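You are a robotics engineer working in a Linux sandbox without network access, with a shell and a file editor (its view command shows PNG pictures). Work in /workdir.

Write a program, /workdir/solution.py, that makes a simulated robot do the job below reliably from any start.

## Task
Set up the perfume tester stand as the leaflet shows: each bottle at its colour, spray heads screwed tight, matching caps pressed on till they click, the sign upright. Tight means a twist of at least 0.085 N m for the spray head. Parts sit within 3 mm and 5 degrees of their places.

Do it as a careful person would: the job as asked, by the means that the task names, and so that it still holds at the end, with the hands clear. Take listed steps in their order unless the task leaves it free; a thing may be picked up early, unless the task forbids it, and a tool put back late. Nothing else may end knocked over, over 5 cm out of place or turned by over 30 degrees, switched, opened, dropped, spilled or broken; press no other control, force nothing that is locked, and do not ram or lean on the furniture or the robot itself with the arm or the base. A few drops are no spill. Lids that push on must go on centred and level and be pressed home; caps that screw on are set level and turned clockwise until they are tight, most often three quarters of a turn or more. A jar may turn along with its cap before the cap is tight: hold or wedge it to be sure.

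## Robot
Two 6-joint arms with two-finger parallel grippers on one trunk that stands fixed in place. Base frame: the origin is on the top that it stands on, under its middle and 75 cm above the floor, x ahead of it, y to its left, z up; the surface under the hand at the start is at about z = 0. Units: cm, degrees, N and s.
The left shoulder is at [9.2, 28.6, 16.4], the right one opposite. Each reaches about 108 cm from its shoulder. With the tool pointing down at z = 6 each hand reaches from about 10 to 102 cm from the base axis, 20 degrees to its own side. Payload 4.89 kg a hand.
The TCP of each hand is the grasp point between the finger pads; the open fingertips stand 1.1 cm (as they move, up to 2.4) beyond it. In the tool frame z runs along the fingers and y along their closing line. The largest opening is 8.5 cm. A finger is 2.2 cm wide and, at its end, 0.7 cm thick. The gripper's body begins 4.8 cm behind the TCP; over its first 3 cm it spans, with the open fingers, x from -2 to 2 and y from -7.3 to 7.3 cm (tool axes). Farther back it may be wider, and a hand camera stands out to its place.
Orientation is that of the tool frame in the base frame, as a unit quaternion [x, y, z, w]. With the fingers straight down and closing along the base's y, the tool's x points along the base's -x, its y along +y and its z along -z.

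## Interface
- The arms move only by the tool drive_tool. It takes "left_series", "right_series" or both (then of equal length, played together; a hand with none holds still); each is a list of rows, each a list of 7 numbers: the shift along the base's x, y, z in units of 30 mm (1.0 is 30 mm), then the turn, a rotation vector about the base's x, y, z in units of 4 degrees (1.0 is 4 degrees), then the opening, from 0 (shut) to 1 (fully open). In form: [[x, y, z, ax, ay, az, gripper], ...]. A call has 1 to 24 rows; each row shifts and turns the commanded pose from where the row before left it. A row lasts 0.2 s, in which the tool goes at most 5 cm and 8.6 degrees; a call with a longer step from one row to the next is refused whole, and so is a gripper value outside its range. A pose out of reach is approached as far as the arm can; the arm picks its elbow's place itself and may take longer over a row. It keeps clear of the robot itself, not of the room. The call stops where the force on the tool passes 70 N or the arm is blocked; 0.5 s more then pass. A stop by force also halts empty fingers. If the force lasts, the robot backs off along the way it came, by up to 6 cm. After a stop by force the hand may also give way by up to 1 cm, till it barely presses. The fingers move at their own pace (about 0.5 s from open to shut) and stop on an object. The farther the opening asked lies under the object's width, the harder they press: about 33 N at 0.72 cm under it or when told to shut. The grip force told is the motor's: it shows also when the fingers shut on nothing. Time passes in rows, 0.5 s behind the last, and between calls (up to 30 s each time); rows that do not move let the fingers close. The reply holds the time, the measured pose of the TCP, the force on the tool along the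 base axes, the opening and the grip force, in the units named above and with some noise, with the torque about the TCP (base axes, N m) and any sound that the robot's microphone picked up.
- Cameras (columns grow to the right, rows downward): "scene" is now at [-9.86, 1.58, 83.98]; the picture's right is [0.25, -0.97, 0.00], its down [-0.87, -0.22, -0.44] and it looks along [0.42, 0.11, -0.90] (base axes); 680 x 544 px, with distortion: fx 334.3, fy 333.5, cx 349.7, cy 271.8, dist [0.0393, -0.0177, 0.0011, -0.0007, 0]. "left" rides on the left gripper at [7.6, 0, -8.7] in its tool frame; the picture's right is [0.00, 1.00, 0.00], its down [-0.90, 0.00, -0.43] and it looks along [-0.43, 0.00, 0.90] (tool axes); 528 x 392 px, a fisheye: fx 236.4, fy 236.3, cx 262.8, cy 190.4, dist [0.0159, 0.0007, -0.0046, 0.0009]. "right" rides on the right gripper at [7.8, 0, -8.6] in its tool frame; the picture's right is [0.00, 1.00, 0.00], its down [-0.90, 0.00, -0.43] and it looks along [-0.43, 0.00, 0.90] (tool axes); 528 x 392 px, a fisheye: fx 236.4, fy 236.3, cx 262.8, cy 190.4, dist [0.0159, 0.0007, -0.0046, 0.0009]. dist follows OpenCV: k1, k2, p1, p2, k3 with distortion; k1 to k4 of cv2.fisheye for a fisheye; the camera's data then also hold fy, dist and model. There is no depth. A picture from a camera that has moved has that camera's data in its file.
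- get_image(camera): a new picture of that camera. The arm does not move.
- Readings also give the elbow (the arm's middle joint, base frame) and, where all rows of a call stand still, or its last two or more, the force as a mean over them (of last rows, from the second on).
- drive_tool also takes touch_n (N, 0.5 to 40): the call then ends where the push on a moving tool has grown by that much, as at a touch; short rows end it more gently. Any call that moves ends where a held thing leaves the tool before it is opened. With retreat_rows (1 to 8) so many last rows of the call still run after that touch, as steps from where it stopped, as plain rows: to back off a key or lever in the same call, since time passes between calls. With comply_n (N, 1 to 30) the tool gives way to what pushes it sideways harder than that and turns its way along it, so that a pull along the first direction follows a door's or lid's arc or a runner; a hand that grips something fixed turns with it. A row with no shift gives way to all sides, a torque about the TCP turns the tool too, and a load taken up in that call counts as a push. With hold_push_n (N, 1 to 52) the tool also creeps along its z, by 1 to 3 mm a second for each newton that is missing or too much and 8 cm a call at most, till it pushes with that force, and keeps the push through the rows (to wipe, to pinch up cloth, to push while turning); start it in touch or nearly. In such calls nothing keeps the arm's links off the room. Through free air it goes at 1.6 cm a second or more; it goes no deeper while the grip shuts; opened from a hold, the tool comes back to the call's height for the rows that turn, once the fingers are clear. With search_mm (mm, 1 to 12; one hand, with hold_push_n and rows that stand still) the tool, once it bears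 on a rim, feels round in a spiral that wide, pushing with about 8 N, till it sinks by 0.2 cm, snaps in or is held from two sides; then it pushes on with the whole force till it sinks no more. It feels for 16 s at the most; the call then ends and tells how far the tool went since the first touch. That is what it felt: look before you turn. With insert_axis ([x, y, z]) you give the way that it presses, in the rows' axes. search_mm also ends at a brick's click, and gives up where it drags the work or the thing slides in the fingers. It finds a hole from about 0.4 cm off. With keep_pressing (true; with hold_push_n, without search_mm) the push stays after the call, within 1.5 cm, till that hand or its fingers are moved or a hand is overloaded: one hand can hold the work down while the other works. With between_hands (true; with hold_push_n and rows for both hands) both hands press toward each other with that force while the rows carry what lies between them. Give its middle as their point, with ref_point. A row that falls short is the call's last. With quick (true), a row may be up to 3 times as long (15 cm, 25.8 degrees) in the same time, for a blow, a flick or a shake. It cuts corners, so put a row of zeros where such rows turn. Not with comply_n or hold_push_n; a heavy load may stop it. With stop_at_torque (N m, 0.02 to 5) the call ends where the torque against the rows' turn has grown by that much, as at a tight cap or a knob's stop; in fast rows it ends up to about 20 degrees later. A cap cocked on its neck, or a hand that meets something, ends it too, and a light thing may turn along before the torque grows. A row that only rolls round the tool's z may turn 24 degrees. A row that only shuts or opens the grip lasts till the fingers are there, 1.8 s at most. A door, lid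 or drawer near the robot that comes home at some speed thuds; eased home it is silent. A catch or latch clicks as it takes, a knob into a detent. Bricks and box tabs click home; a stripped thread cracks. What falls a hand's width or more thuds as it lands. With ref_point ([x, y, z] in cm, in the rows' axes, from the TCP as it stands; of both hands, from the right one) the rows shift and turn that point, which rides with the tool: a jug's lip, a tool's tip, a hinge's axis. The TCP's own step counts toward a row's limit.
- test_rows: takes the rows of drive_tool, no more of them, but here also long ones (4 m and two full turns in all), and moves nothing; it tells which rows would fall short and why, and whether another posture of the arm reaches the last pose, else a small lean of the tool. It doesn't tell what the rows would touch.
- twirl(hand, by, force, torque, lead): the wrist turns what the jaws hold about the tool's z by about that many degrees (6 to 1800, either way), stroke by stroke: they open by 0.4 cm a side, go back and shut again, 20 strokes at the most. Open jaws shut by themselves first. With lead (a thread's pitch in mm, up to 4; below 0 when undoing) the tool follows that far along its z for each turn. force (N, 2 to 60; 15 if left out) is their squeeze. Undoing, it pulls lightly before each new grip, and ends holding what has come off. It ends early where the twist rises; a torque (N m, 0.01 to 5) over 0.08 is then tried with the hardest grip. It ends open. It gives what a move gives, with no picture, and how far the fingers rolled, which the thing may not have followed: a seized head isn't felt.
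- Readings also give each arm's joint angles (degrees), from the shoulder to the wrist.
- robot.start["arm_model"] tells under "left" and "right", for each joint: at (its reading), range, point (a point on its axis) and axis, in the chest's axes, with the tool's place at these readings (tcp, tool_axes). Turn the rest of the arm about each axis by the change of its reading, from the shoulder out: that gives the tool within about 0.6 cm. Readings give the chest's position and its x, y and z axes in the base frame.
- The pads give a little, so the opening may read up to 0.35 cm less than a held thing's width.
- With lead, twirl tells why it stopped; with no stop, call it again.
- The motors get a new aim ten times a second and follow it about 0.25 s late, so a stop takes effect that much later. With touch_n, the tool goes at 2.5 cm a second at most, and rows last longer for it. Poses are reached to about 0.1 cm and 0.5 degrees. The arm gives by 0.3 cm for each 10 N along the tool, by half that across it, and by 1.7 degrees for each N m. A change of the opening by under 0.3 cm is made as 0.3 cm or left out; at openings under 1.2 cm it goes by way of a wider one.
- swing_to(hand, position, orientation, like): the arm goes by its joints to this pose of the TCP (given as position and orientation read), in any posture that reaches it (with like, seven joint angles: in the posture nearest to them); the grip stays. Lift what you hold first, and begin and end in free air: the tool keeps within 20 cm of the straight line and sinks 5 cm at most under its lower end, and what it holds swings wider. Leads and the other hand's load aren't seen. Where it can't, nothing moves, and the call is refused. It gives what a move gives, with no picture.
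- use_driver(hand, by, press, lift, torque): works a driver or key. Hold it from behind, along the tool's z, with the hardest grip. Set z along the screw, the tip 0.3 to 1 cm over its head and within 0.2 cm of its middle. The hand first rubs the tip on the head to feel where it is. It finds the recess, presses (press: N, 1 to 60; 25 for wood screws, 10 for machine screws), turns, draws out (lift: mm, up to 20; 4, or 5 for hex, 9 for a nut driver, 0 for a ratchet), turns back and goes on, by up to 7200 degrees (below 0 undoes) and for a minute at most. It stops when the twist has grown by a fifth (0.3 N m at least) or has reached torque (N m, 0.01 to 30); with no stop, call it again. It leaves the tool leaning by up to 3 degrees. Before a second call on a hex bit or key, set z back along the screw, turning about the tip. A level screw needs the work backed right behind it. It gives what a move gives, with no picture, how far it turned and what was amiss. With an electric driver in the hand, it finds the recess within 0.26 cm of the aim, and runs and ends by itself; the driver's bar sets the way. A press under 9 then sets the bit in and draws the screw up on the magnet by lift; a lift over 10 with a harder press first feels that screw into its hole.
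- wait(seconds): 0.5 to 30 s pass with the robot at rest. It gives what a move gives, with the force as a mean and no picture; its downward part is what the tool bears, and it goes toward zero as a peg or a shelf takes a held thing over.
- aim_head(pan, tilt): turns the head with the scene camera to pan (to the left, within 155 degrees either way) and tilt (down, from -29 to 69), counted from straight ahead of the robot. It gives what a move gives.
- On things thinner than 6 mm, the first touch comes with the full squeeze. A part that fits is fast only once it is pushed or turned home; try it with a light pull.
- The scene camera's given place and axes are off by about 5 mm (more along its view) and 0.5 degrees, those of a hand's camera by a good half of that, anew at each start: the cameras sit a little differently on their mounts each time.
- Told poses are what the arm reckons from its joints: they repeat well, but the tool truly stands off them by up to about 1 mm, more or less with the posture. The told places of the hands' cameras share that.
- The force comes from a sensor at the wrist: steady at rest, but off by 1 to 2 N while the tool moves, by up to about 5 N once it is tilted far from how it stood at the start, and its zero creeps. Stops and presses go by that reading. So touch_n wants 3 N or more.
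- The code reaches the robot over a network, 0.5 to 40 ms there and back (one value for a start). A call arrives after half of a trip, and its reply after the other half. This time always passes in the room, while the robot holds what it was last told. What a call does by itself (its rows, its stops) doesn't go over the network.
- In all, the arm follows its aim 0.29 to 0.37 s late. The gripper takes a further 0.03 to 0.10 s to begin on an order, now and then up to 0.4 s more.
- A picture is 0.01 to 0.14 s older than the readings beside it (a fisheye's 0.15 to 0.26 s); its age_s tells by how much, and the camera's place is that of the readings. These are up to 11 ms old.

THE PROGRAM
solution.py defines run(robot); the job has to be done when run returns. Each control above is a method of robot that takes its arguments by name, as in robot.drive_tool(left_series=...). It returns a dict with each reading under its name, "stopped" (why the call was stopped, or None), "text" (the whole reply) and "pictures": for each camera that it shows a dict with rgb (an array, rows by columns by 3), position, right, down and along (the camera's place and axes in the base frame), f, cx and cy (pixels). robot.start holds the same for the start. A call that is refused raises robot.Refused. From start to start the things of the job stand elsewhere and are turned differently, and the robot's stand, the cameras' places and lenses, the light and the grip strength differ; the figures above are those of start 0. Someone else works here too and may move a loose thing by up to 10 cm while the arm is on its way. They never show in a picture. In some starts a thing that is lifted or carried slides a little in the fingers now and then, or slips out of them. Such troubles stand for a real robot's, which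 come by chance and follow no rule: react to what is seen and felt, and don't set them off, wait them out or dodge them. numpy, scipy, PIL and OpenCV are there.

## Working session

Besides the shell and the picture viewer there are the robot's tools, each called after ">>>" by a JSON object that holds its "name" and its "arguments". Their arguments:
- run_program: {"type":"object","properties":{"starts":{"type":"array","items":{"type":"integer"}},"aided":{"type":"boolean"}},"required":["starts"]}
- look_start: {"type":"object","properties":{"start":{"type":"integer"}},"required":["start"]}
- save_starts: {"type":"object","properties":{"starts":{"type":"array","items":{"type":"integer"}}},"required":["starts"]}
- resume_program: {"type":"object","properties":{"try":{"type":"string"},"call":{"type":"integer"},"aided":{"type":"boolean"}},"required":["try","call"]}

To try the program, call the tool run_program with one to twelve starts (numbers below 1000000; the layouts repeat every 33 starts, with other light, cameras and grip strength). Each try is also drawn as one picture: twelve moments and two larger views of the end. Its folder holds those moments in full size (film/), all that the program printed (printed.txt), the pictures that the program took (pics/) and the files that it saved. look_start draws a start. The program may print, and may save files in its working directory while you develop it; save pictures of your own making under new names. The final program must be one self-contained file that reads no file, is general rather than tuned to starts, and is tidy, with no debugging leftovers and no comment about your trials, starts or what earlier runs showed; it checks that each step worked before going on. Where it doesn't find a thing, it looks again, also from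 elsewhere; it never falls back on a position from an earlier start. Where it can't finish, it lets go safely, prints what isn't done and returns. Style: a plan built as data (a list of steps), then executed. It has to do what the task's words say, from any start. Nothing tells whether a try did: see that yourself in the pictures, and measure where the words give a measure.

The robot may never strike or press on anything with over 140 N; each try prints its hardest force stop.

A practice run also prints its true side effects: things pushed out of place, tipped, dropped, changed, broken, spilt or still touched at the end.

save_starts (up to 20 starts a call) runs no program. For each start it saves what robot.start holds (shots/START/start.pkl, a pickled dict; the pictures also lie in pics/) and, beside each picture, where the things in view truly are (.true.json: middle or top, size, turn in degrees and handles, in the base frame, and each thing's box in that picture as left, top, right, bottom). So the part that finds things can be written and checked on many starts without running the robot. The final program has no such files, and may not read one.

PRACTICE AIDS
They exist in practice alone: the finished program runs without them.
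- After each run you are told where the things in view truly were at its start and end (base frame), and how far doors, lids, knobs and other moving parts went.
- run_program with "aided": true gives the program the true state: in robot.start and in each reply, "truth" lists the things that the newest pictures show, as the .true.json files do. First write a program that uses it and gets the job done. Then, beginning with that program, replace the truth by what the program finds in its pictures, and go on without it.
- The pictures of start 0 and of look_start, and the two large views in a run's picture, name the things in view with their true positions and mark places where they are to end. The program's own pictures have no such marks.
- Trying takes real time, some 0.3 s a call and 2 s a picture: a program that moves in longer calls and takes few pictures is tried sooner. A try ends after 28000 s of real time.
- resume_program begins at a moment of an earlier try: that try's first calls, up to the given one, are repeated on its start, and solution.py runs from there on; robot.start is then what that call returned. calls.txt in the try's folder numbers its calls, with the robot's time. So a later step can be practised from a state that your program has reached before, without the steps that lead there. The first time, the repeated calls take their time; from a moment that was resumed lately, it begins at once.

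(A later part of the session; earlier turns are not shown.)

```bash
cd /workdir; cat src/p8*; cat dev/offline.py dev/t_plan.py dev/hooks.py
```

```text
# ---------------------------------------------------------------------------------- grasps

HOVER = 5.0
GRIP_PLACES = {  # kind: width, height of the grip point, and how far the fingertips go past it from above
    "bottle": (BOTTLE_WIDTH, 4.9, 0.8), "cap": (CAP_WIDTH, 2.5, 0.45), "head": (COLLAR_WIDTH, 5.3, 0.4)}
SEATING_LEAN = {"bottle": 15, "cap": 15, "head": 75, "sign": 0}
MOVE_COST, RIGHT_HAND_COST = 1.0, 1.5


@dataclass(eq=False)
class Grasp:
    """A tool pose in a part's frame.  The lean is that of the fingers from the part's axis.

    With a bias the open fingers stand that far toward the part's foot, so that its top is touched first.
    """
    pose: np.ndarray
    width: float
    lean: float
    cost: float = 0.0
    bias: float = 0.0


@lru_cache
def grasps(kind):
    if kind == "sign":
        return [Grasp(pointing_down((x, 0, SIGN_HEIGHT - 0.6), yaw), SIGN_THICKNESS, 0, abs(x) / 4)
                for x, yaw in product((0, -2, 2), (0, 180))]
    (width, height, depth), found = GRIP_PLACES[kind], []
    for lean in range(-165, 181, 15):
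        sine, cosine = np.abs([np.sin(np.radians(lean)), np.cos(np.radians(lean))])
        above_table = (width / 2 - 0.28 - 1.1 * cosine) / max(sine, 1e-6)
        deep = depth + 0.5 * sine if above_table < -0.15 else min(depth + 0.5 * sine, above_table)
        for past, cost in ((deep, max(0.3 - deep, 0)), (deep - 0.65, 0.5))[:1 + (sine > 0.9)]:
            pose = shift(Z * height) @ turn(Y, 180 + lean) @ shift(Z * (past - fingertip(width)))
            found.append(Grasp(pose, width, abs(lean), cost + 0.002 * abs(lean)))
    if kind == "head":  # pinched end to end, beside or over the tube, where no finger fits beside the collar
        length = HEAD_HEIGHT - COLLAR_FOOT
        for side, yaw, aside in product((0, 180), (0, -15, 15), (0, -0.5, 0.5, -1.4, 1.4)):
            past, cost, bias = (0.45, 0.8, 0) if abs(aside) > 1 else (-0.24, 1.2 + abs(aside), 0.3)
            pose = shift(Z * (COLLAR_FOOT + length / 2)) @ turn(X, 90) @ turn(Z, side + yaw) @ shift(aside, 0, past - fingertip(length))
            found.append(Grasp(pose, length, 90, cost + abs(yaw) / 20, bias))
    return found


@lru_cache
def spins(kind):
    """The turns about its axis that leave a part as it was."""
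    return np.array([turn(Z, angle) for angle in np.arange(0, 360, {"bottle": 90, "cap": 15, "head": 7.5, "sign": 360}[kind])])


def squared_up(thing):
    """The pose of a round part with its x level, so that one of its spins has level fingers."""
    level = np.cross(Z, thing.axis)
    if thing.kind in ("bottle", "sign") or np.linalg.norm(level) < 0.02:
        return thing.pose
    return thing.pose @ turn(Z, heading(level @ thing.pose[:3, :3]))


def grasp_costs(scene, hand, thing, pose, choices):
    """For each grasp and spin, the tool pose that holds the thing at this pose, and how awkward that is."""
    tools = pose @ spins(thing.kind) @ np.array([grasp.pose for grasp in choices])[:, None]
    widths, biases = np.array([(grasp.width, grasp.bias) for grasp in choices]).T
    leans, closing = 180 - tilt(tools), np.abs(tools[..., 2, 1])
    costs = np.where((leans < 72) & (closing < 0.45), 0.008 * leans + closing, np.inf)
    roomiest = np.full(costs.shape, 1.3)
    for (width, bias), height in product(set(zip(widths, biases)), (None, 0, 0.7, 2, 4, 7, 11, 15)):
        left = (costs < np.inf) & ((widths == width) & (biases == bias))[:, None]
        if left.any():
            opening, rise = (width, 0) if height is None else (width + 2 * FINGER_ROOM + 4 * bias, height)
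            gaps = scene.gaps(hand, shift(way_out(pose) * min(rise, HOVER) + Z * max(rise - HOVER, 0)) @ tools[left], opening, thing)
            costs[left] += np.where(gaps < LEAST_GAP, np.inf, 0)
            roomiest[left] = np.minimum(roomiest[left], np.maximum(gaps, 0) + (rise == 0))
    return tools, costs + 1.4 * (1.3 - roomiest) ** 2


def place_costs(scene, hand, thing, pose):
    """For each grasp, how awkward it is at best with the thing at this pose."""
    return grasp_costs(scene, hand, thing, pose, grasps(thing.kind))[1].min(1)


# ---------------------------------------------------------------------------------- planning

@dataclass
class Move:
    """The next move of a part: the cost of all its moves, and of each grasp from the destination on."""
    cost: float
    hand: Hand
    destination: np.ndarray
    onward: np.ndarray
    last: bool


def resting_places(scene, thing, count=5):
    """Poses in which the part could be put down on the way."""
    turns = [turn(Z, yaw) @ turn(X, 90) for yaw in range(0, 360, 45)]
    if thing.kind != "head":
        turns = [np.eye(4), turn(Z, 45)][:1 + (thing.kind == "bottle")] + turns[::2]
    spots = list(scene.table.free_spots(scene.besides(thing), count))
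    if not spots:
        raise Setback(f"there is no room to put the {thing} down")
    poses = np.array([shift(spot) @ turned @ shift(-thing.shape.centre) for spot in spots for turned in turns])
    places = list(settled(thing.kind, poses, scene.things))
    if thing.kind == "head":
        holes = [scene.the("board").pose @ shift(RACK_ROW, (k - 1.5) * RACK_PITCH, RACK_TOP - COLLAR_FOOT) for k in range(4)]
        places += [hole for hole in holes if all(other.distance(to_world(hole, Z * 7.6)) > 1.5 for other in scene.besides(thing))]
    return places


def plan_moves(scene, thing, seat, hands, most=3):
    """The first of the cheapest moves, so many at most, that bring the thing to its seat."""
    own = np.array([grasp.cost for grasp in grasps(thing.kind)])
    unfit = np.where([grasp.lean > SEATING_LEAN[thing.kind] for grasp in grasps(thing.kind)], np.inf, 0)

    def costs_at(pose):
        return np.array([place_costs(scene, hand, thing, pose) for hand in hands])

    moving = MOVE_COST + own + np.array([[RIGHT_HAND_COST * (hand.name == "right")] for hand in hands])
    start, places, onward = costs_at(squared_up(thing)), [seat], [moving + costs_at(seat) + unfit]
    if (start + onward[0]).min() > 2.2 * MOVE_COST and most > 1 and start.min() < np.inf:
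        places += resting_places(scene, thing)
        resting = [costs_at(place) for place in places[1:]]
        for _ in range(most - 1):
            best = np.min(onward, axis=0)
            onward = onward[:1] + [moving + costs + (costs + best).min() for costs in resting]
    totals = start + np.array(onward)
    place, number, _ = np.unravel_index(totals.argmin(), totals.shape)
    return Move(totals.min(), hands[number], places[place], onward[place][number], place == 0)


def plan_move_aside(scene, thing, hand):
    """The cheapest move of the thing to any resting place."""
    places, own = resting_places(scene, thing), np.array([grasp.cost for grasp in grasps(thing.kind)])
    onward = np.array([own + place_costs(scene, hand, thing, place) for place in places])
    totals = (place_costs(scene, hand, thing, squared_up(thing)) + onward).min(1)
    return Move(totals.min() + RIGHT_HAND_COST * (hand.name == "right"), hand, places[totals.argmin()], onward[totals.argmin()], False)


import sys,time,pickle; sys.path.insert(0,'/workdir/dev')
from data import *; from lib import *; import layouts, lib
np.set_printoptions(linewidth=200,suppress=True,precision=2)
class FakeRobot:
    def __init__(s): s.start=pickle.load(open('/workdir/shots/0/start.pkl','rb'))
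def base_scene():
    s=Scene(FakeRobot())
    for k,h in s.hands.items(): h.pose=PARKING[k]
    return s
def table_from(i):
    import os
    f='/workdir/dev/table%d.pkl'%i
    if not os.path.exists(f):
        from t_parts import setup
        T,V,known=setup(RUNS[i]); t=TableMap(); t.add(V[:-3],known); pickle.dump((t.bare,t.room),open(f,'wb'))
    t=TableMap(); t.bare,t.room=pickle.load(open(f,'rb')); return t
def layout(i,flip=0):
    s=base_scene(); s.table=table_from(5)
    for t in layouts.things(i):
        k,c=kind_of(t['name'])
        if k in (None,'leaflet'): continue
        P=true_pose(t); th=Thing(k,P,c)
        if k=='sign': th.pose=holder_place(Thing('board',shift(30.5,24,0)),0,-4)
        if k in('head','cap','bottle') and t['tilt']>45 and flip: th=about_centre(th,turn(Z,180))
        if not any(o.kind==k and np.linalg.norm(o.centre-th.centre)<0.5 for o in s.things): s.things.append(th)
    if not s.all_of('board'): s.things.append(Thing('board',shift(30.5,24,0)))
    return s
if __name__=='__main__':
    import cv2; from mont import *
    ims=[]
    for i in (0,4,5,9):
        t=table_from(i); im=np.dstack([t.bare*120,(t.room>0)*120+t.bare*100,np.clip(-t.room*15,0,255)]).astype(np.uint8)[::-1,::-1]; ims.append(im)
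    mont(ims,2,4)
def saved(run,n=10):
    import glob
    d=pickle.load(open(glob.glob('/workdir/runs/%s*/scene%d.pkl'%(run,n))[0],'rb')); r=FakeRobot(); r.start.update(d['start'])
    s=Scene(r); s.things=[Thing(k,P,c) for k,c,P in d['things']]; s.table.bare,s.table.room=d['bare'],d['room']
    for k,h in s.hands.items(): h.pose=PARKING[k]
    return s
from offline import *
class Dry(Job):
    def __init__(s,scene): s.scene=scene; s.done=set(); s.left,s.right=scene.hands['left'],scene.hands['right']; s.out=''
    def pick(s,hand,t,onward):
        c=place_costs(s.scene,hand,t,squared_up(t))+onward; g=grasps(t.kind)[c.argmin()]; hand.load=t; s.cur=t
        s.txt='%s%s%s%.1f'%('R' if hand is s.right else '',t.kind[0].upper(),('E' if g.bias else 'e') if 2.9<g.width<3.1 else '/%d:'%g.lean,c.min()); s.cost=c.min()
        if c.min()==np.inf: s.out+=' '+s.txt; raise Setback('pick')
    def set_down(s,hand,places): hand.load.pose=places[0]; s.out+=' %s>%.0f'%(s.txt,tilt(places[0])); hand.load=None
    def insert(s,hand,f,place):
        hand.load.pose=place(); hand.load=None
        if s.cost>2.2 or s.txt[0]=='R': s.out+=' '+s.txt
    def clear_behind_sign(s):
        sign=s.scene.the('sign'); parts=s.behind_sign(); s.scene.things.remove(sign); s.out+=' SIGN('
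        for _ in range(2):
            for p in s.behind_sign(): s.move_aside(p,[s.left])
        s.scene.things.append(sign); s.out+=')'
    def make_room(s,t): s.out+=' room[%s]'%t; Job.make_room(s,t)
def sim(s):
    j=Dry(s)
    try:
        for st in PLAN:
            if st.action=='seat': j.seat(st)
            if st.action=='tighten':
                h,l=s.seated['head',st.colour]; s.seated['head',st.colour]=h,l@shift(0,0,-0.6); s.follow_stand()
                T=np.array([s.the('stand').pose@t for t in over_pocket(st.colour,8.37,2.36)])
                if (s.gaps(j.left,T,3.6,h)>0.1).sum()<8: j.out+=' twirl%d'%(s.gaps(j.left,T,3.6,h)>0.1).sum()
    except Setback as e: j.out+=' FAIL %s: %s'%(st,e)
    return j.out
if __name__=='__main__':
    for a in sys.argv[1:]:
        t0=time.time()
        if ',' in a: i,f=map(int,a.split(',')); s=layout(i,f); s.table=table_from(4)
        else: s=saved(a)
        print(a,sim(s),'%.0fs'%(time.time()-t0),flush=True)

# ======== dev hooks (not part of the final program)
import pickle as _pk, time as _tm
_LOG=[]
def _fmt(t): return '%s(%.2f,%.2f,%.2f|%.0f)'%(t,*t.centre,tilt(t.pose))
def dump_scene(scene,name='scene.pkl',start=None):
    _pk.dump(dict(things=[(t.kind,t.colour,t.pose) for t in scene.things],bare=scene.table.bare,room=scene.table.room,mounts={k:h.mount for k,h in scene.hands.items()},
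        poses={k:h.pose for k,h in scene.hands.items()},start={k:v for k,v in start.items() if k!='pictures'},eyes={k:start['pictures'][k]['position'] for k in scene.hands}),open(name,'wb'))
_look=Hand.look
def _logged_look(self,close=True):
    r=self.robot.get_image(camera=self.name); pic=r['pictures'][self.name]
    _LOG.append((getattr(self,'tag',''),self.name,self.pose.copy(),self.width,pic,r.get('truth'),self.mount.copy(),
        [(t.kind,t.colour,t.pose.copy()) for t in _SCENE[0].things] if _SCENE else [],None if self.load is None else (self.load.kind,self.load.colour,self.load.pose.copy())))
    v=View(pic,self,close); v.number=len(_LOG)-1; v.truth=r.get('truth'); return v
Hand.look=_logged_look
_SCENE=[]
_init=Scene.__init__
def _scene_init(self,robot): _init(self,robot); _SCENE[:]=[self]
Scene.__init__=_scene_init
def save_log(robot): _pk.dump(({k:v for k,v in robot.start.items() if k!='pictures'},_LOG),open('log.pkl','wb'))
_call=Hand.call
_SKIP=('left_','right_','time','chest','head pan','left joints','right joints')
def _logged_call(self,control,**kw):
    try: return _call(self,control,**kw)
    finally:
        r=self.reply; ex=[l.replace('the force on the tool changed by as much as','touch').replace('stopped in ','').replace(' hand)',')').replace('tool went since the first touch','went')[:60] for l in r['text'].split('\n') if not l.startswith(_SKIP) and l.strip()]+([r['heard']] if 'heard' in r else [])
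        if ex or 'hold_push_n' in kw: print('   .',r['time'],control if control!='drive_tool' else {k:v for k,v in kw.items() if 'series' not in k and k!='insert_axis'},'z%.2f'%self.pose[2,3],'F',r[self.name+'_force'],*ex)
Hand.call=_logged_call
_confirm=Scene.confirm
def _logged_confirm(self,view,thing,*a,**k):
    P=thing.pose; c=thing.centre
    try: _confirm(self,view,thing,*a,**k)
    finally: print('   v%d'%view.number,thing,'d',(thing.centre-c).round(2),'%.1f'%np.linalg.norm(turn_between(P,thing.pose)),'s%.2f'%support([view],thing,self.besides(thing)),_terr(view,thing))
def _terr(view,thing):
    T=[np.array(t['centre']) for t in view.truth or [] if ('head' in t['name'] and thing.kind=='head') or (thing.kind in('stand','sign','board') and t['name'].endswith(thing.kind)) or (thing.colour and t['name'].startswith(thing.colour) and t['name'].endswith('cap')==(thing.kind=='cap'))]
    return 'err %s'%(thing.centre-min(T,key=lambda c:np.linalg.norm(c-thing.centre))).round(2) if T else ''
Scene.confirm=_logged_confirm
_cg=Hand.check_grip
def _logged_cg(self,view,others):
    P=self.load.pose; c=self.load.centre
    try: _cg(self,view,others)
    finally: print('   v%d'%view.number,'grip',self.load,'d',((self.load.centre-c)@self.pose[:3,:3]).round(2),(turn_between(P,self.load.pose)@self.pose[:3,:3]).round(1),'s%.2f'%support([view],self.load,others),_terr(view,self.load))
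Hand.check_grip=_logged_cg
def _wrap(cls,name,show):
    f=getattr(cls,name)
    def g(self,*a,**k):
        s=show(self,*a)
        if s: print(s)
        return f(self,*a,**k)
    setattr(cls,name,g)
_T0=_tm.time()
def _now(): return 't%.0f/w%.0f'%(max(h.reply['time'] for h in _SCENE[0].hands.values()),_tm.time()-_T0)
for _n in ('seat','tighten','press','straighten','check'): _wrap(Job,_n,lambda s,st:'## %s %s'%(st,_now()))
_wrap(Hand,'take',lambda s,t,g,w:'  take %s %s lean %.0f/%.0f w%.1f o%.1f g%s'%(s.name,_fmt(t),180-tilt(s.pose),180-tilt(g),w,s.opening,g[:3,3].round(1)))
_wrap(Job,'make_room',lambda s,t:'  make room for %s'%_fmt(t))
_wrap(Hand,'let_go',lambda s,o:'  let go %s'%_fmt(s.load))
_sv=Scene.survey
def _logged_sv(self,hand):
    _sv(self,hand); print('## surveyed',_now(),'v',len(_LOG),'missing',self.missing(),'sign',len(self.all_of('sign')),'seated',len(self.seated))
    dump_scene(self,'scene%d.pkl'%len(_LOG),hand.robot.start)
Scene.survey=_logged_sv
_rf=rated_fit
def rated_fit(views,guess,others,spread,*a):
    r=_rf(views,guess,others,spread,*a)
    if spread is IN_SLOT: print('   v%d lean %.1f s%.2f'%(views[0].number,tilt(r[1]),r[0]),_terr(views[0],guess))
    return r
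_run=run
def run(robot):
    np.set_printoptions(suppress=True,linewidth=200)
    import sys,io
    out=sys.stdout; buf=open('trace.txt','w',buffering=1); sys.stdout=buf
    try: _run(robot)
    except BaseException:
        import traceback; traceback.print_exc(file=buf)
    finally:
        print('END',_now()); sys.stdout=out; buf.close(); save_log(robot)
        print(''.join(l for l in open('trace.txt') if not l.startswith(('  ','##')))[-1200:])
```

```bash
cd /workdir; cat src/p9*
```

```text
# ---------------------------------------------------------------------------------- the job

SEAT_HEIGHTS = {"bottle": POCKET_FLOOR, "head": 3.4, "cap": 7.43}
TIGHT_HEAD_HEIGHT, TIGHTENING_TORQUE, THREAD_PITCH = 2.8, 0.11, 2.5
LEAST_TURN, MOST_TURN = 300, 1400
SLOT_PLAY = 2.3


@dataclass(frozen=True)
class Step:
    action: str
    kind: str = None
    colour: str = None

    def __str__(self):
        return f"{self.action} the {Thing(self.kind, None, self.colour)}" if self.kind else self.action


PLAN = [Step("survey"),
        *(Step("seat", "bottle", colour) for colour in COLOURS),
        *(Step(action, "head", colour) for colour in COLOURS for action in ("seat", "tighten")),
        *(Step(action, "cap", colour) for colour in COLOURS for action in ("seat", "press")),
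        Step("seat", "sign"),
        Step("straighten", "sign"),
        Step("check")]
TRIES_PER_STEP = 6


def seat_in_stand(kind, colour):
    return slot_place() if kind == "sign" else shift(pocket_x(colour), POCKET_ROW, SEAT_HEIGHTS[kind])


def over_pocket(colour, height, width):
    """Tool poses in the stand's frame that have the fingertips, shut to this width, at this height over a pocket."""
    return [pointing_down((pocket_x(colour), POCKET_ROW, height + fingertip(width)), yaw) for yaw in range(0, 360, 30)]


def nearest_spin(thing, pose):
    """The pose, spun as the thing allows, that differs least from how the thing is turned now."""
    poses = pose @ spins(thing.kind)
    return poses[np.linalg.norm(turn_between(thing.pose, poses), axis=1).argmin()]


def sits_at(thing, pose):
    """Whether the part is so near its seat that it can only be in it."""
    return np.linalg.norm(thing.centre - thing.at(pose).centre) < 0.45 and angle_between(thing.axis, pose[:3, 2]) < 5


class Job:
    """The actions that the plan's steps name, and what they are made of."""

    def __init__(self, robot):
        self.scene, self.done = Scene(robot), set()
        self.left, self.right = self.scene.hands["left"], self.scene.hands["right"]

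    # ------------------------------------------------------------------------------ moving parts

    def reach_for(self, hand, thing, onward):
        """Looks at the thing from nearby and brings the open fingers around it; gives the grasp."""
        scene, choices = self.scene, grasps(thing.kind)

        def ranked():
            tools, costs = grasp_costs(scene, hand, thing, squared_up(thing), choices)
            costs += onward[:, None] + 0.0008 * np.abs(np.nan_to_num(hand.arm.joints(tools.reshape(-1, 4, 4))[:, 5])).reshape(costs.shape)
            order = [np.unravel_index(k, costs.shape) for k in np.argsort(costs, axis=None)[:12] if costs.flat[k] < np.inf]
            if not order:
                raise Setback(f"there is no room to grasp the {thing}")
            return [(choices[index[0]], tools[index]) for index in order]

        scene.bring_in(hand)
        view = scene.look_at(hand, thing, ranked()[0][1])
        scene.confirm(view, thing, RESTING)
        scene.check_neighbours(view, thing)
        hover = shift(way_out(thing.pose) * HOVER)
        for grasp, tool in ranked():
            tool = shift(-grasp.bias * thing.axis) @ tool
            opening = scene.opening_for(hand, tool, grasp.width + 3 * grasp.bias, thing)
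            if scene.route(hand, hover @ tool, opening):
                scene.go(hand, [hover @ tool], opening)
                if hand.feel_to(tool, force=6, step=0.5) > 0.35:
                    hand.move_to(hover @ tool, 1.5)
                    raise Setback(f"the fingers met something on their way to the {thing}")
                return grasp
        raise Setback(f"there is no clear way to the {thing}")

    def pick(self, hand, thing, onward):
        grasp = self.reach_for(hand, thing, onward)
        lift = shift(way_out(thing.pose) * HOVER)
        hand.take(thing, grasp.pose, grasp.width)
        self.scene.freshly_surveyed = False
        hand.move_to(lift @ hand.pose, 1.0)

    def carry_over(self, hand, places):
        """Takes the load to just above the best of the places; gives that place."""
        scene, load, options = self.scene, hand.load, []
        for place in places:
            tools, costs = grasp_costs(scene, hand, load, place, [Grasp(hand.grip, hand.held_width, 0)])
            costs += 0.0008 * np.abs(np.nan_to_num(hand.arm.joints(tools[0])[:, 5]))
            options += [(cost, tool, place) for cost, tool in zip(costs[0], tools[0]) if cost < np.inf]
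        options = sorted(options, key=lambda option: option[0])[:12]
        number = scene.go(hand, (raised(tool, scene.headroom(load, place)) for _, tool, place in options))
        return options[number][2]

    def release(self, hand):
        hand.let_go(self.scene.opening_for(hand, hand.pose, hand.held_width + 0.1, hand.load))
        hand.move_to(raised(hand.pose, HOVER + 1), 1.5)

    def set_down(self, hand, places):
        """Puts the load down at one of the places, by touch."""
        load, place = hand.load, self.carry_over(hand, places)
        with suppress(Setback):
            hand.check_grip(hand.look(), self.scene.besides(load))
        goal = nearest_spin(load, place) @ hand.grip
        hand.move_to(raised(goal, hand.pose[2, 3] - goal[2, 3]))
        hand.feel_to(raised(goal, 0.6), step=0.5)
        hand.feel_to(raised(goal, -0.15), step=0.15)
        self.release(hand)
        load.pose = nearest_spin(load, place)

    def line_up(self, hand, fixture, place_of):
        """Brings the load exactly over its place, measuring both in one picture; gives the tool's pose there."""
        scene, load = self.scene, hand.load
        for _ in range(3):
            view = hand.look()
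            hand.check_grip(view, scene.besides(load))
            scene.confirm(view, fixture, SLIDING)
            scene.follow_stand()
            goal = nearest_spin(load, place_of()) @ hand.grip
            before, above = hand.pose, raised(goal, scene.headroom(load, place_of()))
            hand.move_to(above)
            if np.linalg.norm((above - before)[:2, 3]) < 0.25 and np.linalg.norm(turn_between(before, above)) < 2:
                break
        return goal

    def lower_part(self, hand, goal, slack, force):
        """Lowers the load to the goal, feeling for the way in if it lands on a rim; tells whether it is in."""
        hand.feel_to(raised(goal, -0.1), force)
        return hand.pose[2, 3] < goal[2, 3] + slack or hand.push(force, 3, search_mm=3) < goal[2, 3] + slack

    def lower_sign(self, hand, goal, depth):
        """Slips one corner of the sign into the slot, then the rest; tells whether it is in.

        The camera sees the sign edge on, so it is first squared up on the rim, which also tells its height.
        """
        seat, corner = goal @ inverse(hand.grip), np.array([SIGN_WIDTH / 2, 0, 0])

        def tool(inward, across, sunk, slant):
            return seat @ shift(-inward, across, depth - sunk) @ turn_about(corner, Y, slant) @ hand.grip

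        on_rim = tool(0, 0.72, 0, 0)
        hand.move_to(raised(on_rim, hand.pose[2, 3] - on_rim[2, 3]))
        hand.feel_to(raised(on_rim, -0.5))
        hand.grip = raised(hand.grip, hand.push(12) - on_rim[2, 3])
        hand.move(np.array([tool(0, 0.72, -0.6, 0), tool(0.35, 0, -0.6, 4), tool(0.35, 0, -0.2, 4)]))
        sways = zip(np.linspace(-0.1, 0.3, 15), np.resize((0, 0.12, 0.12, 0, -0.12, -0.12), 15))
        corner_in = [tool(0.35, across, sunk, 4) for sunk, across in sways] + [tool(inward, 0, 0.6, 4) for inward in (0.35, 0.1, -0.15)]
        hand.follow(np.array(corner_in), touch_n=10)
        hand.follow(np.array([tool(-0.1, 0, 0.6, slant) for slant in (3, 2, 1, 0)]), touch_n=8)
        return hand.feel_to(tool(0, 0, depth + 0.1, 0), force=8, step=0.2) < 0.4

    def insert(self, hand, fixture, place_of):
        """Puts the load into its place on the fixture and lets go."""
        load = hand.load
        self.carry_over(hand, [place_of()])
        for _ in range(3):
            goal = self.line_up(hand, fixture, place_of)
            above = hand.pose
            if load.kind == "sign":
                inside = self.lower_sign(hand, goal, SLOT_DEPTH if fixture.kind == "stand" else HOLDER_TOP - BOARD_TOP)
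            else:
                inside = self.lower_part(hand, goal, *{"bottle": (0.4, 6), "head": (0.3, 5), "cap": (0.6, 12)}[load.kind])
            if inside:
                return self.release(hand)
            hand.move_to(raised(hand.pose, above[2, 3] - hand.pose[2, 3]), 1.0)
        raise Setback(f"the {load} won't go into its place")

    def hover_over(self, hand, tools, opening):
        """Goes over the nearest of the tool poses, given in the stand's frame, and checks where the stand is.

        Gives that pose in the base frame, and the picture.
        """
        scene, stand = self.scene, self.scene.the("stand")
        scene.bring_in(hand)
        tools = sorted(tools, key=lambda tool: np.linalg.norm(turn_between(hand.pose, stand.pose @ tool)))
        tool = tools[scene.go(hand, [raised(stand.pose @ tool, HOVER) for tool in tools], opening)]
        view = hand.look()
        scene.confirm(view, stand, SLIDING)
        scene.follow_stand()
        hand.move_to(raised(stand.pose @ tool, HOVER))
        return stand.pose @ tool, view

    def return_sign(self, hand):
        board = self.scene.the("board")
        self.scene.bring_in(hand)
        self.insert(hand, board, lambda: holder_place(board))

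    def move_aside(self, thing, hands):
        """Takes the thing to a free place; tells whether there was a way to."""
        move = min((plan_move_aside(self.scene, thing, hand) for hand in hands), key=lambda move: move.cost)
        if move.cost < np.inf:
            self.pick(move.hand, thing, move.onward)
            self.set_down(move.hand, [move.destination])
        return move.cost < np.inf

    def behind_sign(self):
        """The parts that lie at the foot of the sign's holder."""
        sign = Thing("sign", holder_place(self.scene.the("board")))
        return [part for part in filter(self.scene.loose, self.scene.things)
                if part.kind != "sign" and sign.distance(part.centre) < 4.7 and tilt(part.pose) > 30]

    def clear_behind_sign(self):
        """The right hand stands the sign aside and holds it while the left takes out what lies at its foot."""
        scene, hand, sign = self.scene, self.right, self.scene.the("sign")
        if hand.load is None:
            self.pick(hand, sign, np.array([grasp.cost for grasp in grasps("sign")]))
            spots = sorted(scene.table.free_spots(scene.besides(sign), 8), key=lambda spot: spot[1])
            scene.go(hand, (shift(spot + 2 * Z) @ turn(Z, yaw) @ hand.grip for spot in spots for yaw in (-90, 0, 180, 90)))
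            hand.feel_to(raised(hand.pose, -2.3))
        for _ in range(2):
            for part in self.behind_sign():
                self.move_aside(part, [self.left])
        self.return_sign(hand)

    def make_room(self, thing):
        """Takes a neighbour away, if possible one that alone keeps the fingers from the thing."""
        scene, hands = self.scene, (self.left, self.right)

        def rank(other):
            scene.things.remove(other)
            cost = min(place_costs(scene, hand, thing, squared_up(thing)).min() for hand in hands)
            scene.things.append(other)
            return cost + 3 * (other.kind == "sign"), np.linalg.norm(other.centre - thing.centre)

        neighbours = [other for other in filter(scene.loose, scene.besides(thing)) if other.distance(thing.centre) < 12]
        for other in sorted(neighbours, key=rank):
            if other.kind != "sign" and self.move_aside(other, hands):
                return
            if other.kind == "sign" and thing in self.behind_sign():
                return self.clear_behind_sign()
        raise Setback(f"there is no room to grasp the {thing}")

    def best_move(self, thing, seat):
        move = plan_moves(self.scene, thing, seat, [self.left])
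        if move.cost > 6 * MOVE_COST:
            move = plan_moves(self.scene, thing, seat, [self.left, self.right])
        return move

    # ------------------------------------------------------------------------------ the steps

    def survey(self, _step=None):
        self.scene.survey(self.left)
        self.done -= {step for step in PLAN if step.kind and (step.kind, step.colour) not in self.scene.seated}

    def seat(self, step):
        """Brings a part to its place in the stand, by way of other places where it can't go there at once."""
        scene, local = self.scene, seat_in_stand(step.kind, step.colour)
        stand = scene.the("stand")
        parts = list(filter(scene.loose, scene.all_of(step.kind, None if step.kind == "head" else step.colour)))
        if not parts:
            raise Setback(f"the {Thing(step.kind, None, step.colour)} is nowhere to be seen")
        own = np.array([grasp.cost for grasp in grasps(step.kind)])
        thing = min(parts, key=lambda part: -1 if sits_at(part, stand.pose @ local) else
                    (place_costs(scene, self.left, part, squared_up(part)) + own).min())
        for _ in range(8):
            if sits_at(thing, stand.pose @ local):
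                scene.seated[step.kind, step.colour] = thing, local
                return scene.follow_stand()
            move = self.best_move(thing, stand.pose @ local)
            if move.cost == np.inf:
                self.make_room(thing)
                continue
            self.pick(move.hand, thing, move.onward)
            if move.last:
                self.insert(move.hand, stand, lambda: stand.pose @ local)
                thing.pose = nearest_spin(thing, stand.pose @ local)
            else:
                self.set_down(move.hand, [move.destination])
        raise Setback(f"the {thing} isn't in its place")

    def tighten(self, step):
        """Screws the spray head on till the wrist feels the torque, which mustn't come too soon."""
        scene, hand, place = self.scene, self.left, (step.kind, step.colour)
        head, tools = scene.seated[place][0], over_pocket(step.colour, SEAT_HEIGHTS["head"] + COLLAR_FOOT + 0.4, COLLAR_WIDTH)
        hand.feel_to(self.hover_over(hand, tools, COLLAR_WIDTH + 1.2)[0], force=6, step=0.5)
        del scene.seated[place]
        hand.take(head, inverse(head.pose) @ hand.pose, COLLAR_WIDTH)
        hand.let_go(COLLAR_WIDTH + 1.2)
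        stopped = None
        while not stopped and head.screwed < MOST_TURN:
            stopped = hand.call("twirl", hand=hand.name, by=360, force=15, torque=TIGHTENING_TORQUE, lead=THREAD_PITCH)
            head.screwed += hand.reply["fingers rolled"]
        if "torque" in (stopped or "") and head.screwed > LEAST_TURN:
            scene.seated[place] = head, shift(pocket_x(step.colour), POCKET_ROW, TIGHT_HEAD_HEIGHT)
            scene.follow_stand()
            return hand.move_to(raised(hand.pose, HOVER + 1), 1.5)
        hand.call("twirl", hand=hand.name, by=-head.screwed - 90, lead=-THREAD_PITCH)
        hand.take(head, inverse(head.pose) @ hand.pose, COLLAR_WIDTH)
        head.screwed = 0
        hand.move_to(raised(hand.pose, HOVER + 2), 1.0)
        raise Setback(f"the {head} hasn't gone onto its thread")

    def press(self, step):
        """Presses the cap with the shut fingertips till it clicks."""
        hand, (cap, _) = self.left, self.scene.seated[step.kind, step.colour]
        tool, _ = self.hover_over(hand, over_pocket(step.colour, SEAT_HEIGHTS["cap"] + CAP_HEIGHT, 0), 0)
        hand.touched = cap
        hand.feel_to(raised(tool, -0.3))
        for force in (15, 28, 40, 52):
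            if not cap.clicked:
                hand.push(force)
        hand.move_to(raised(tool, HOVER), 1.5)
        if not cap.clicked:
            raise Setback(f"the {cap} hasn't clicked")

    def straighten(self, step):
        """The slot lets the sign lean a little either way; shutting the fingers on it stands it straight."""
        scene, hand, place = self.scene, self.left, (step.kind, step.colour)
        sign, stand = scene.seated[place][0], scene.the("stand")
        leans = [slot_place(lean) for lean in (0, -SLOT_PLAY, SLOT_PLAY)]
        for tries_left in (3, 2, 1, 0):
            hand.call("wait", seconds=4)  # it rocks for a while
            tool, view = self.hover_over(hand, [slot_place() @ grasp.pose for grasp in grasps("sign")[:2]], 3.0)
            ratings = [rated_fit([view], sign.at(stand.pose @ lean), scene.besides(sign), IN_SLOT, (4, 2))[0] for lean in leans]
            likeliest = np.argmax([max(ratings[0], 0.35), *ratings[1:]])
            scene.seated[place] = sign, leans[likeliest]
            if likeliest == 0 or not tries_left:
                return scene.follow_stand()
            hand.feel_to(tool, step=0.5)
            hand.set_fingers(0)
            hand.set_fingers(2.0)
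            hand.move_to(raised(tool, HOVER), 1.5)

    def check(self, step):
        """Looks the finished stand over; what isn't in its place goes back on the plan."""
        self.survey()
        if self.done | {step} != set(PLAN):
            raise Setback("not all is in its place")

    # ------------------------------------------------------------------------------ setbacks

    def empty_hand(self, hand):
        if hand.load is not None and hand.load.kind == "sign":
            self.return_sign(hand)
        elif hand.load is not None:
            self.scene.survey(hand)
            self.set_down(hand, resting_places(self.scene, hand.load))

    def recover(self):
        """Empties the hands and looks around.  A sign that the right hand holds aside stays there till last."""
        self.empty_hand(self.left)
        aside = self.right.load in self.scene.all_of("sign")
        if not aside:
            self.empty_hand(self.right)
        self.survey()
        if aside:
            self.clear_behind_sign()

    def finish(self):
        """Puts down what is still held, right where it is if need be, and takes both hands away."""
        for hand in (self.left, self.right):
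            with suppress(Setback):
                self.empty_hand(hand)
            with suppress(Setback):
                if hand.load is not None:
                    hand.feel_to(raised(hand.pose, 2 - hand.pose[2, 3]))
                    self.release(hand)
                self.scene.park(hand)


def run(robot):
    job, setbacks, troubled = Job(robot), dict.fromkeys(PLAN, 0), False
    while step := next((step for step in PLAN if step not in job.done), None):
        try:
            if troubled:
                job.recover()
                troubled = False
            else:
                getattr(job, step.action)(step)
                job.done.add(step)
        except Setback as setback:
            print(f"{step}: {setback}")
            setbacks[step] += 1
            troubled = True
            if setbacks[step] >= TRIES_PER_STEP:
                break
    job.finish()
    undone = [str(step) for step in PLAN if step not in job.done]
    print("Not done: " + ", ".join(undone) if undone else "The tester stand is set up.")
```

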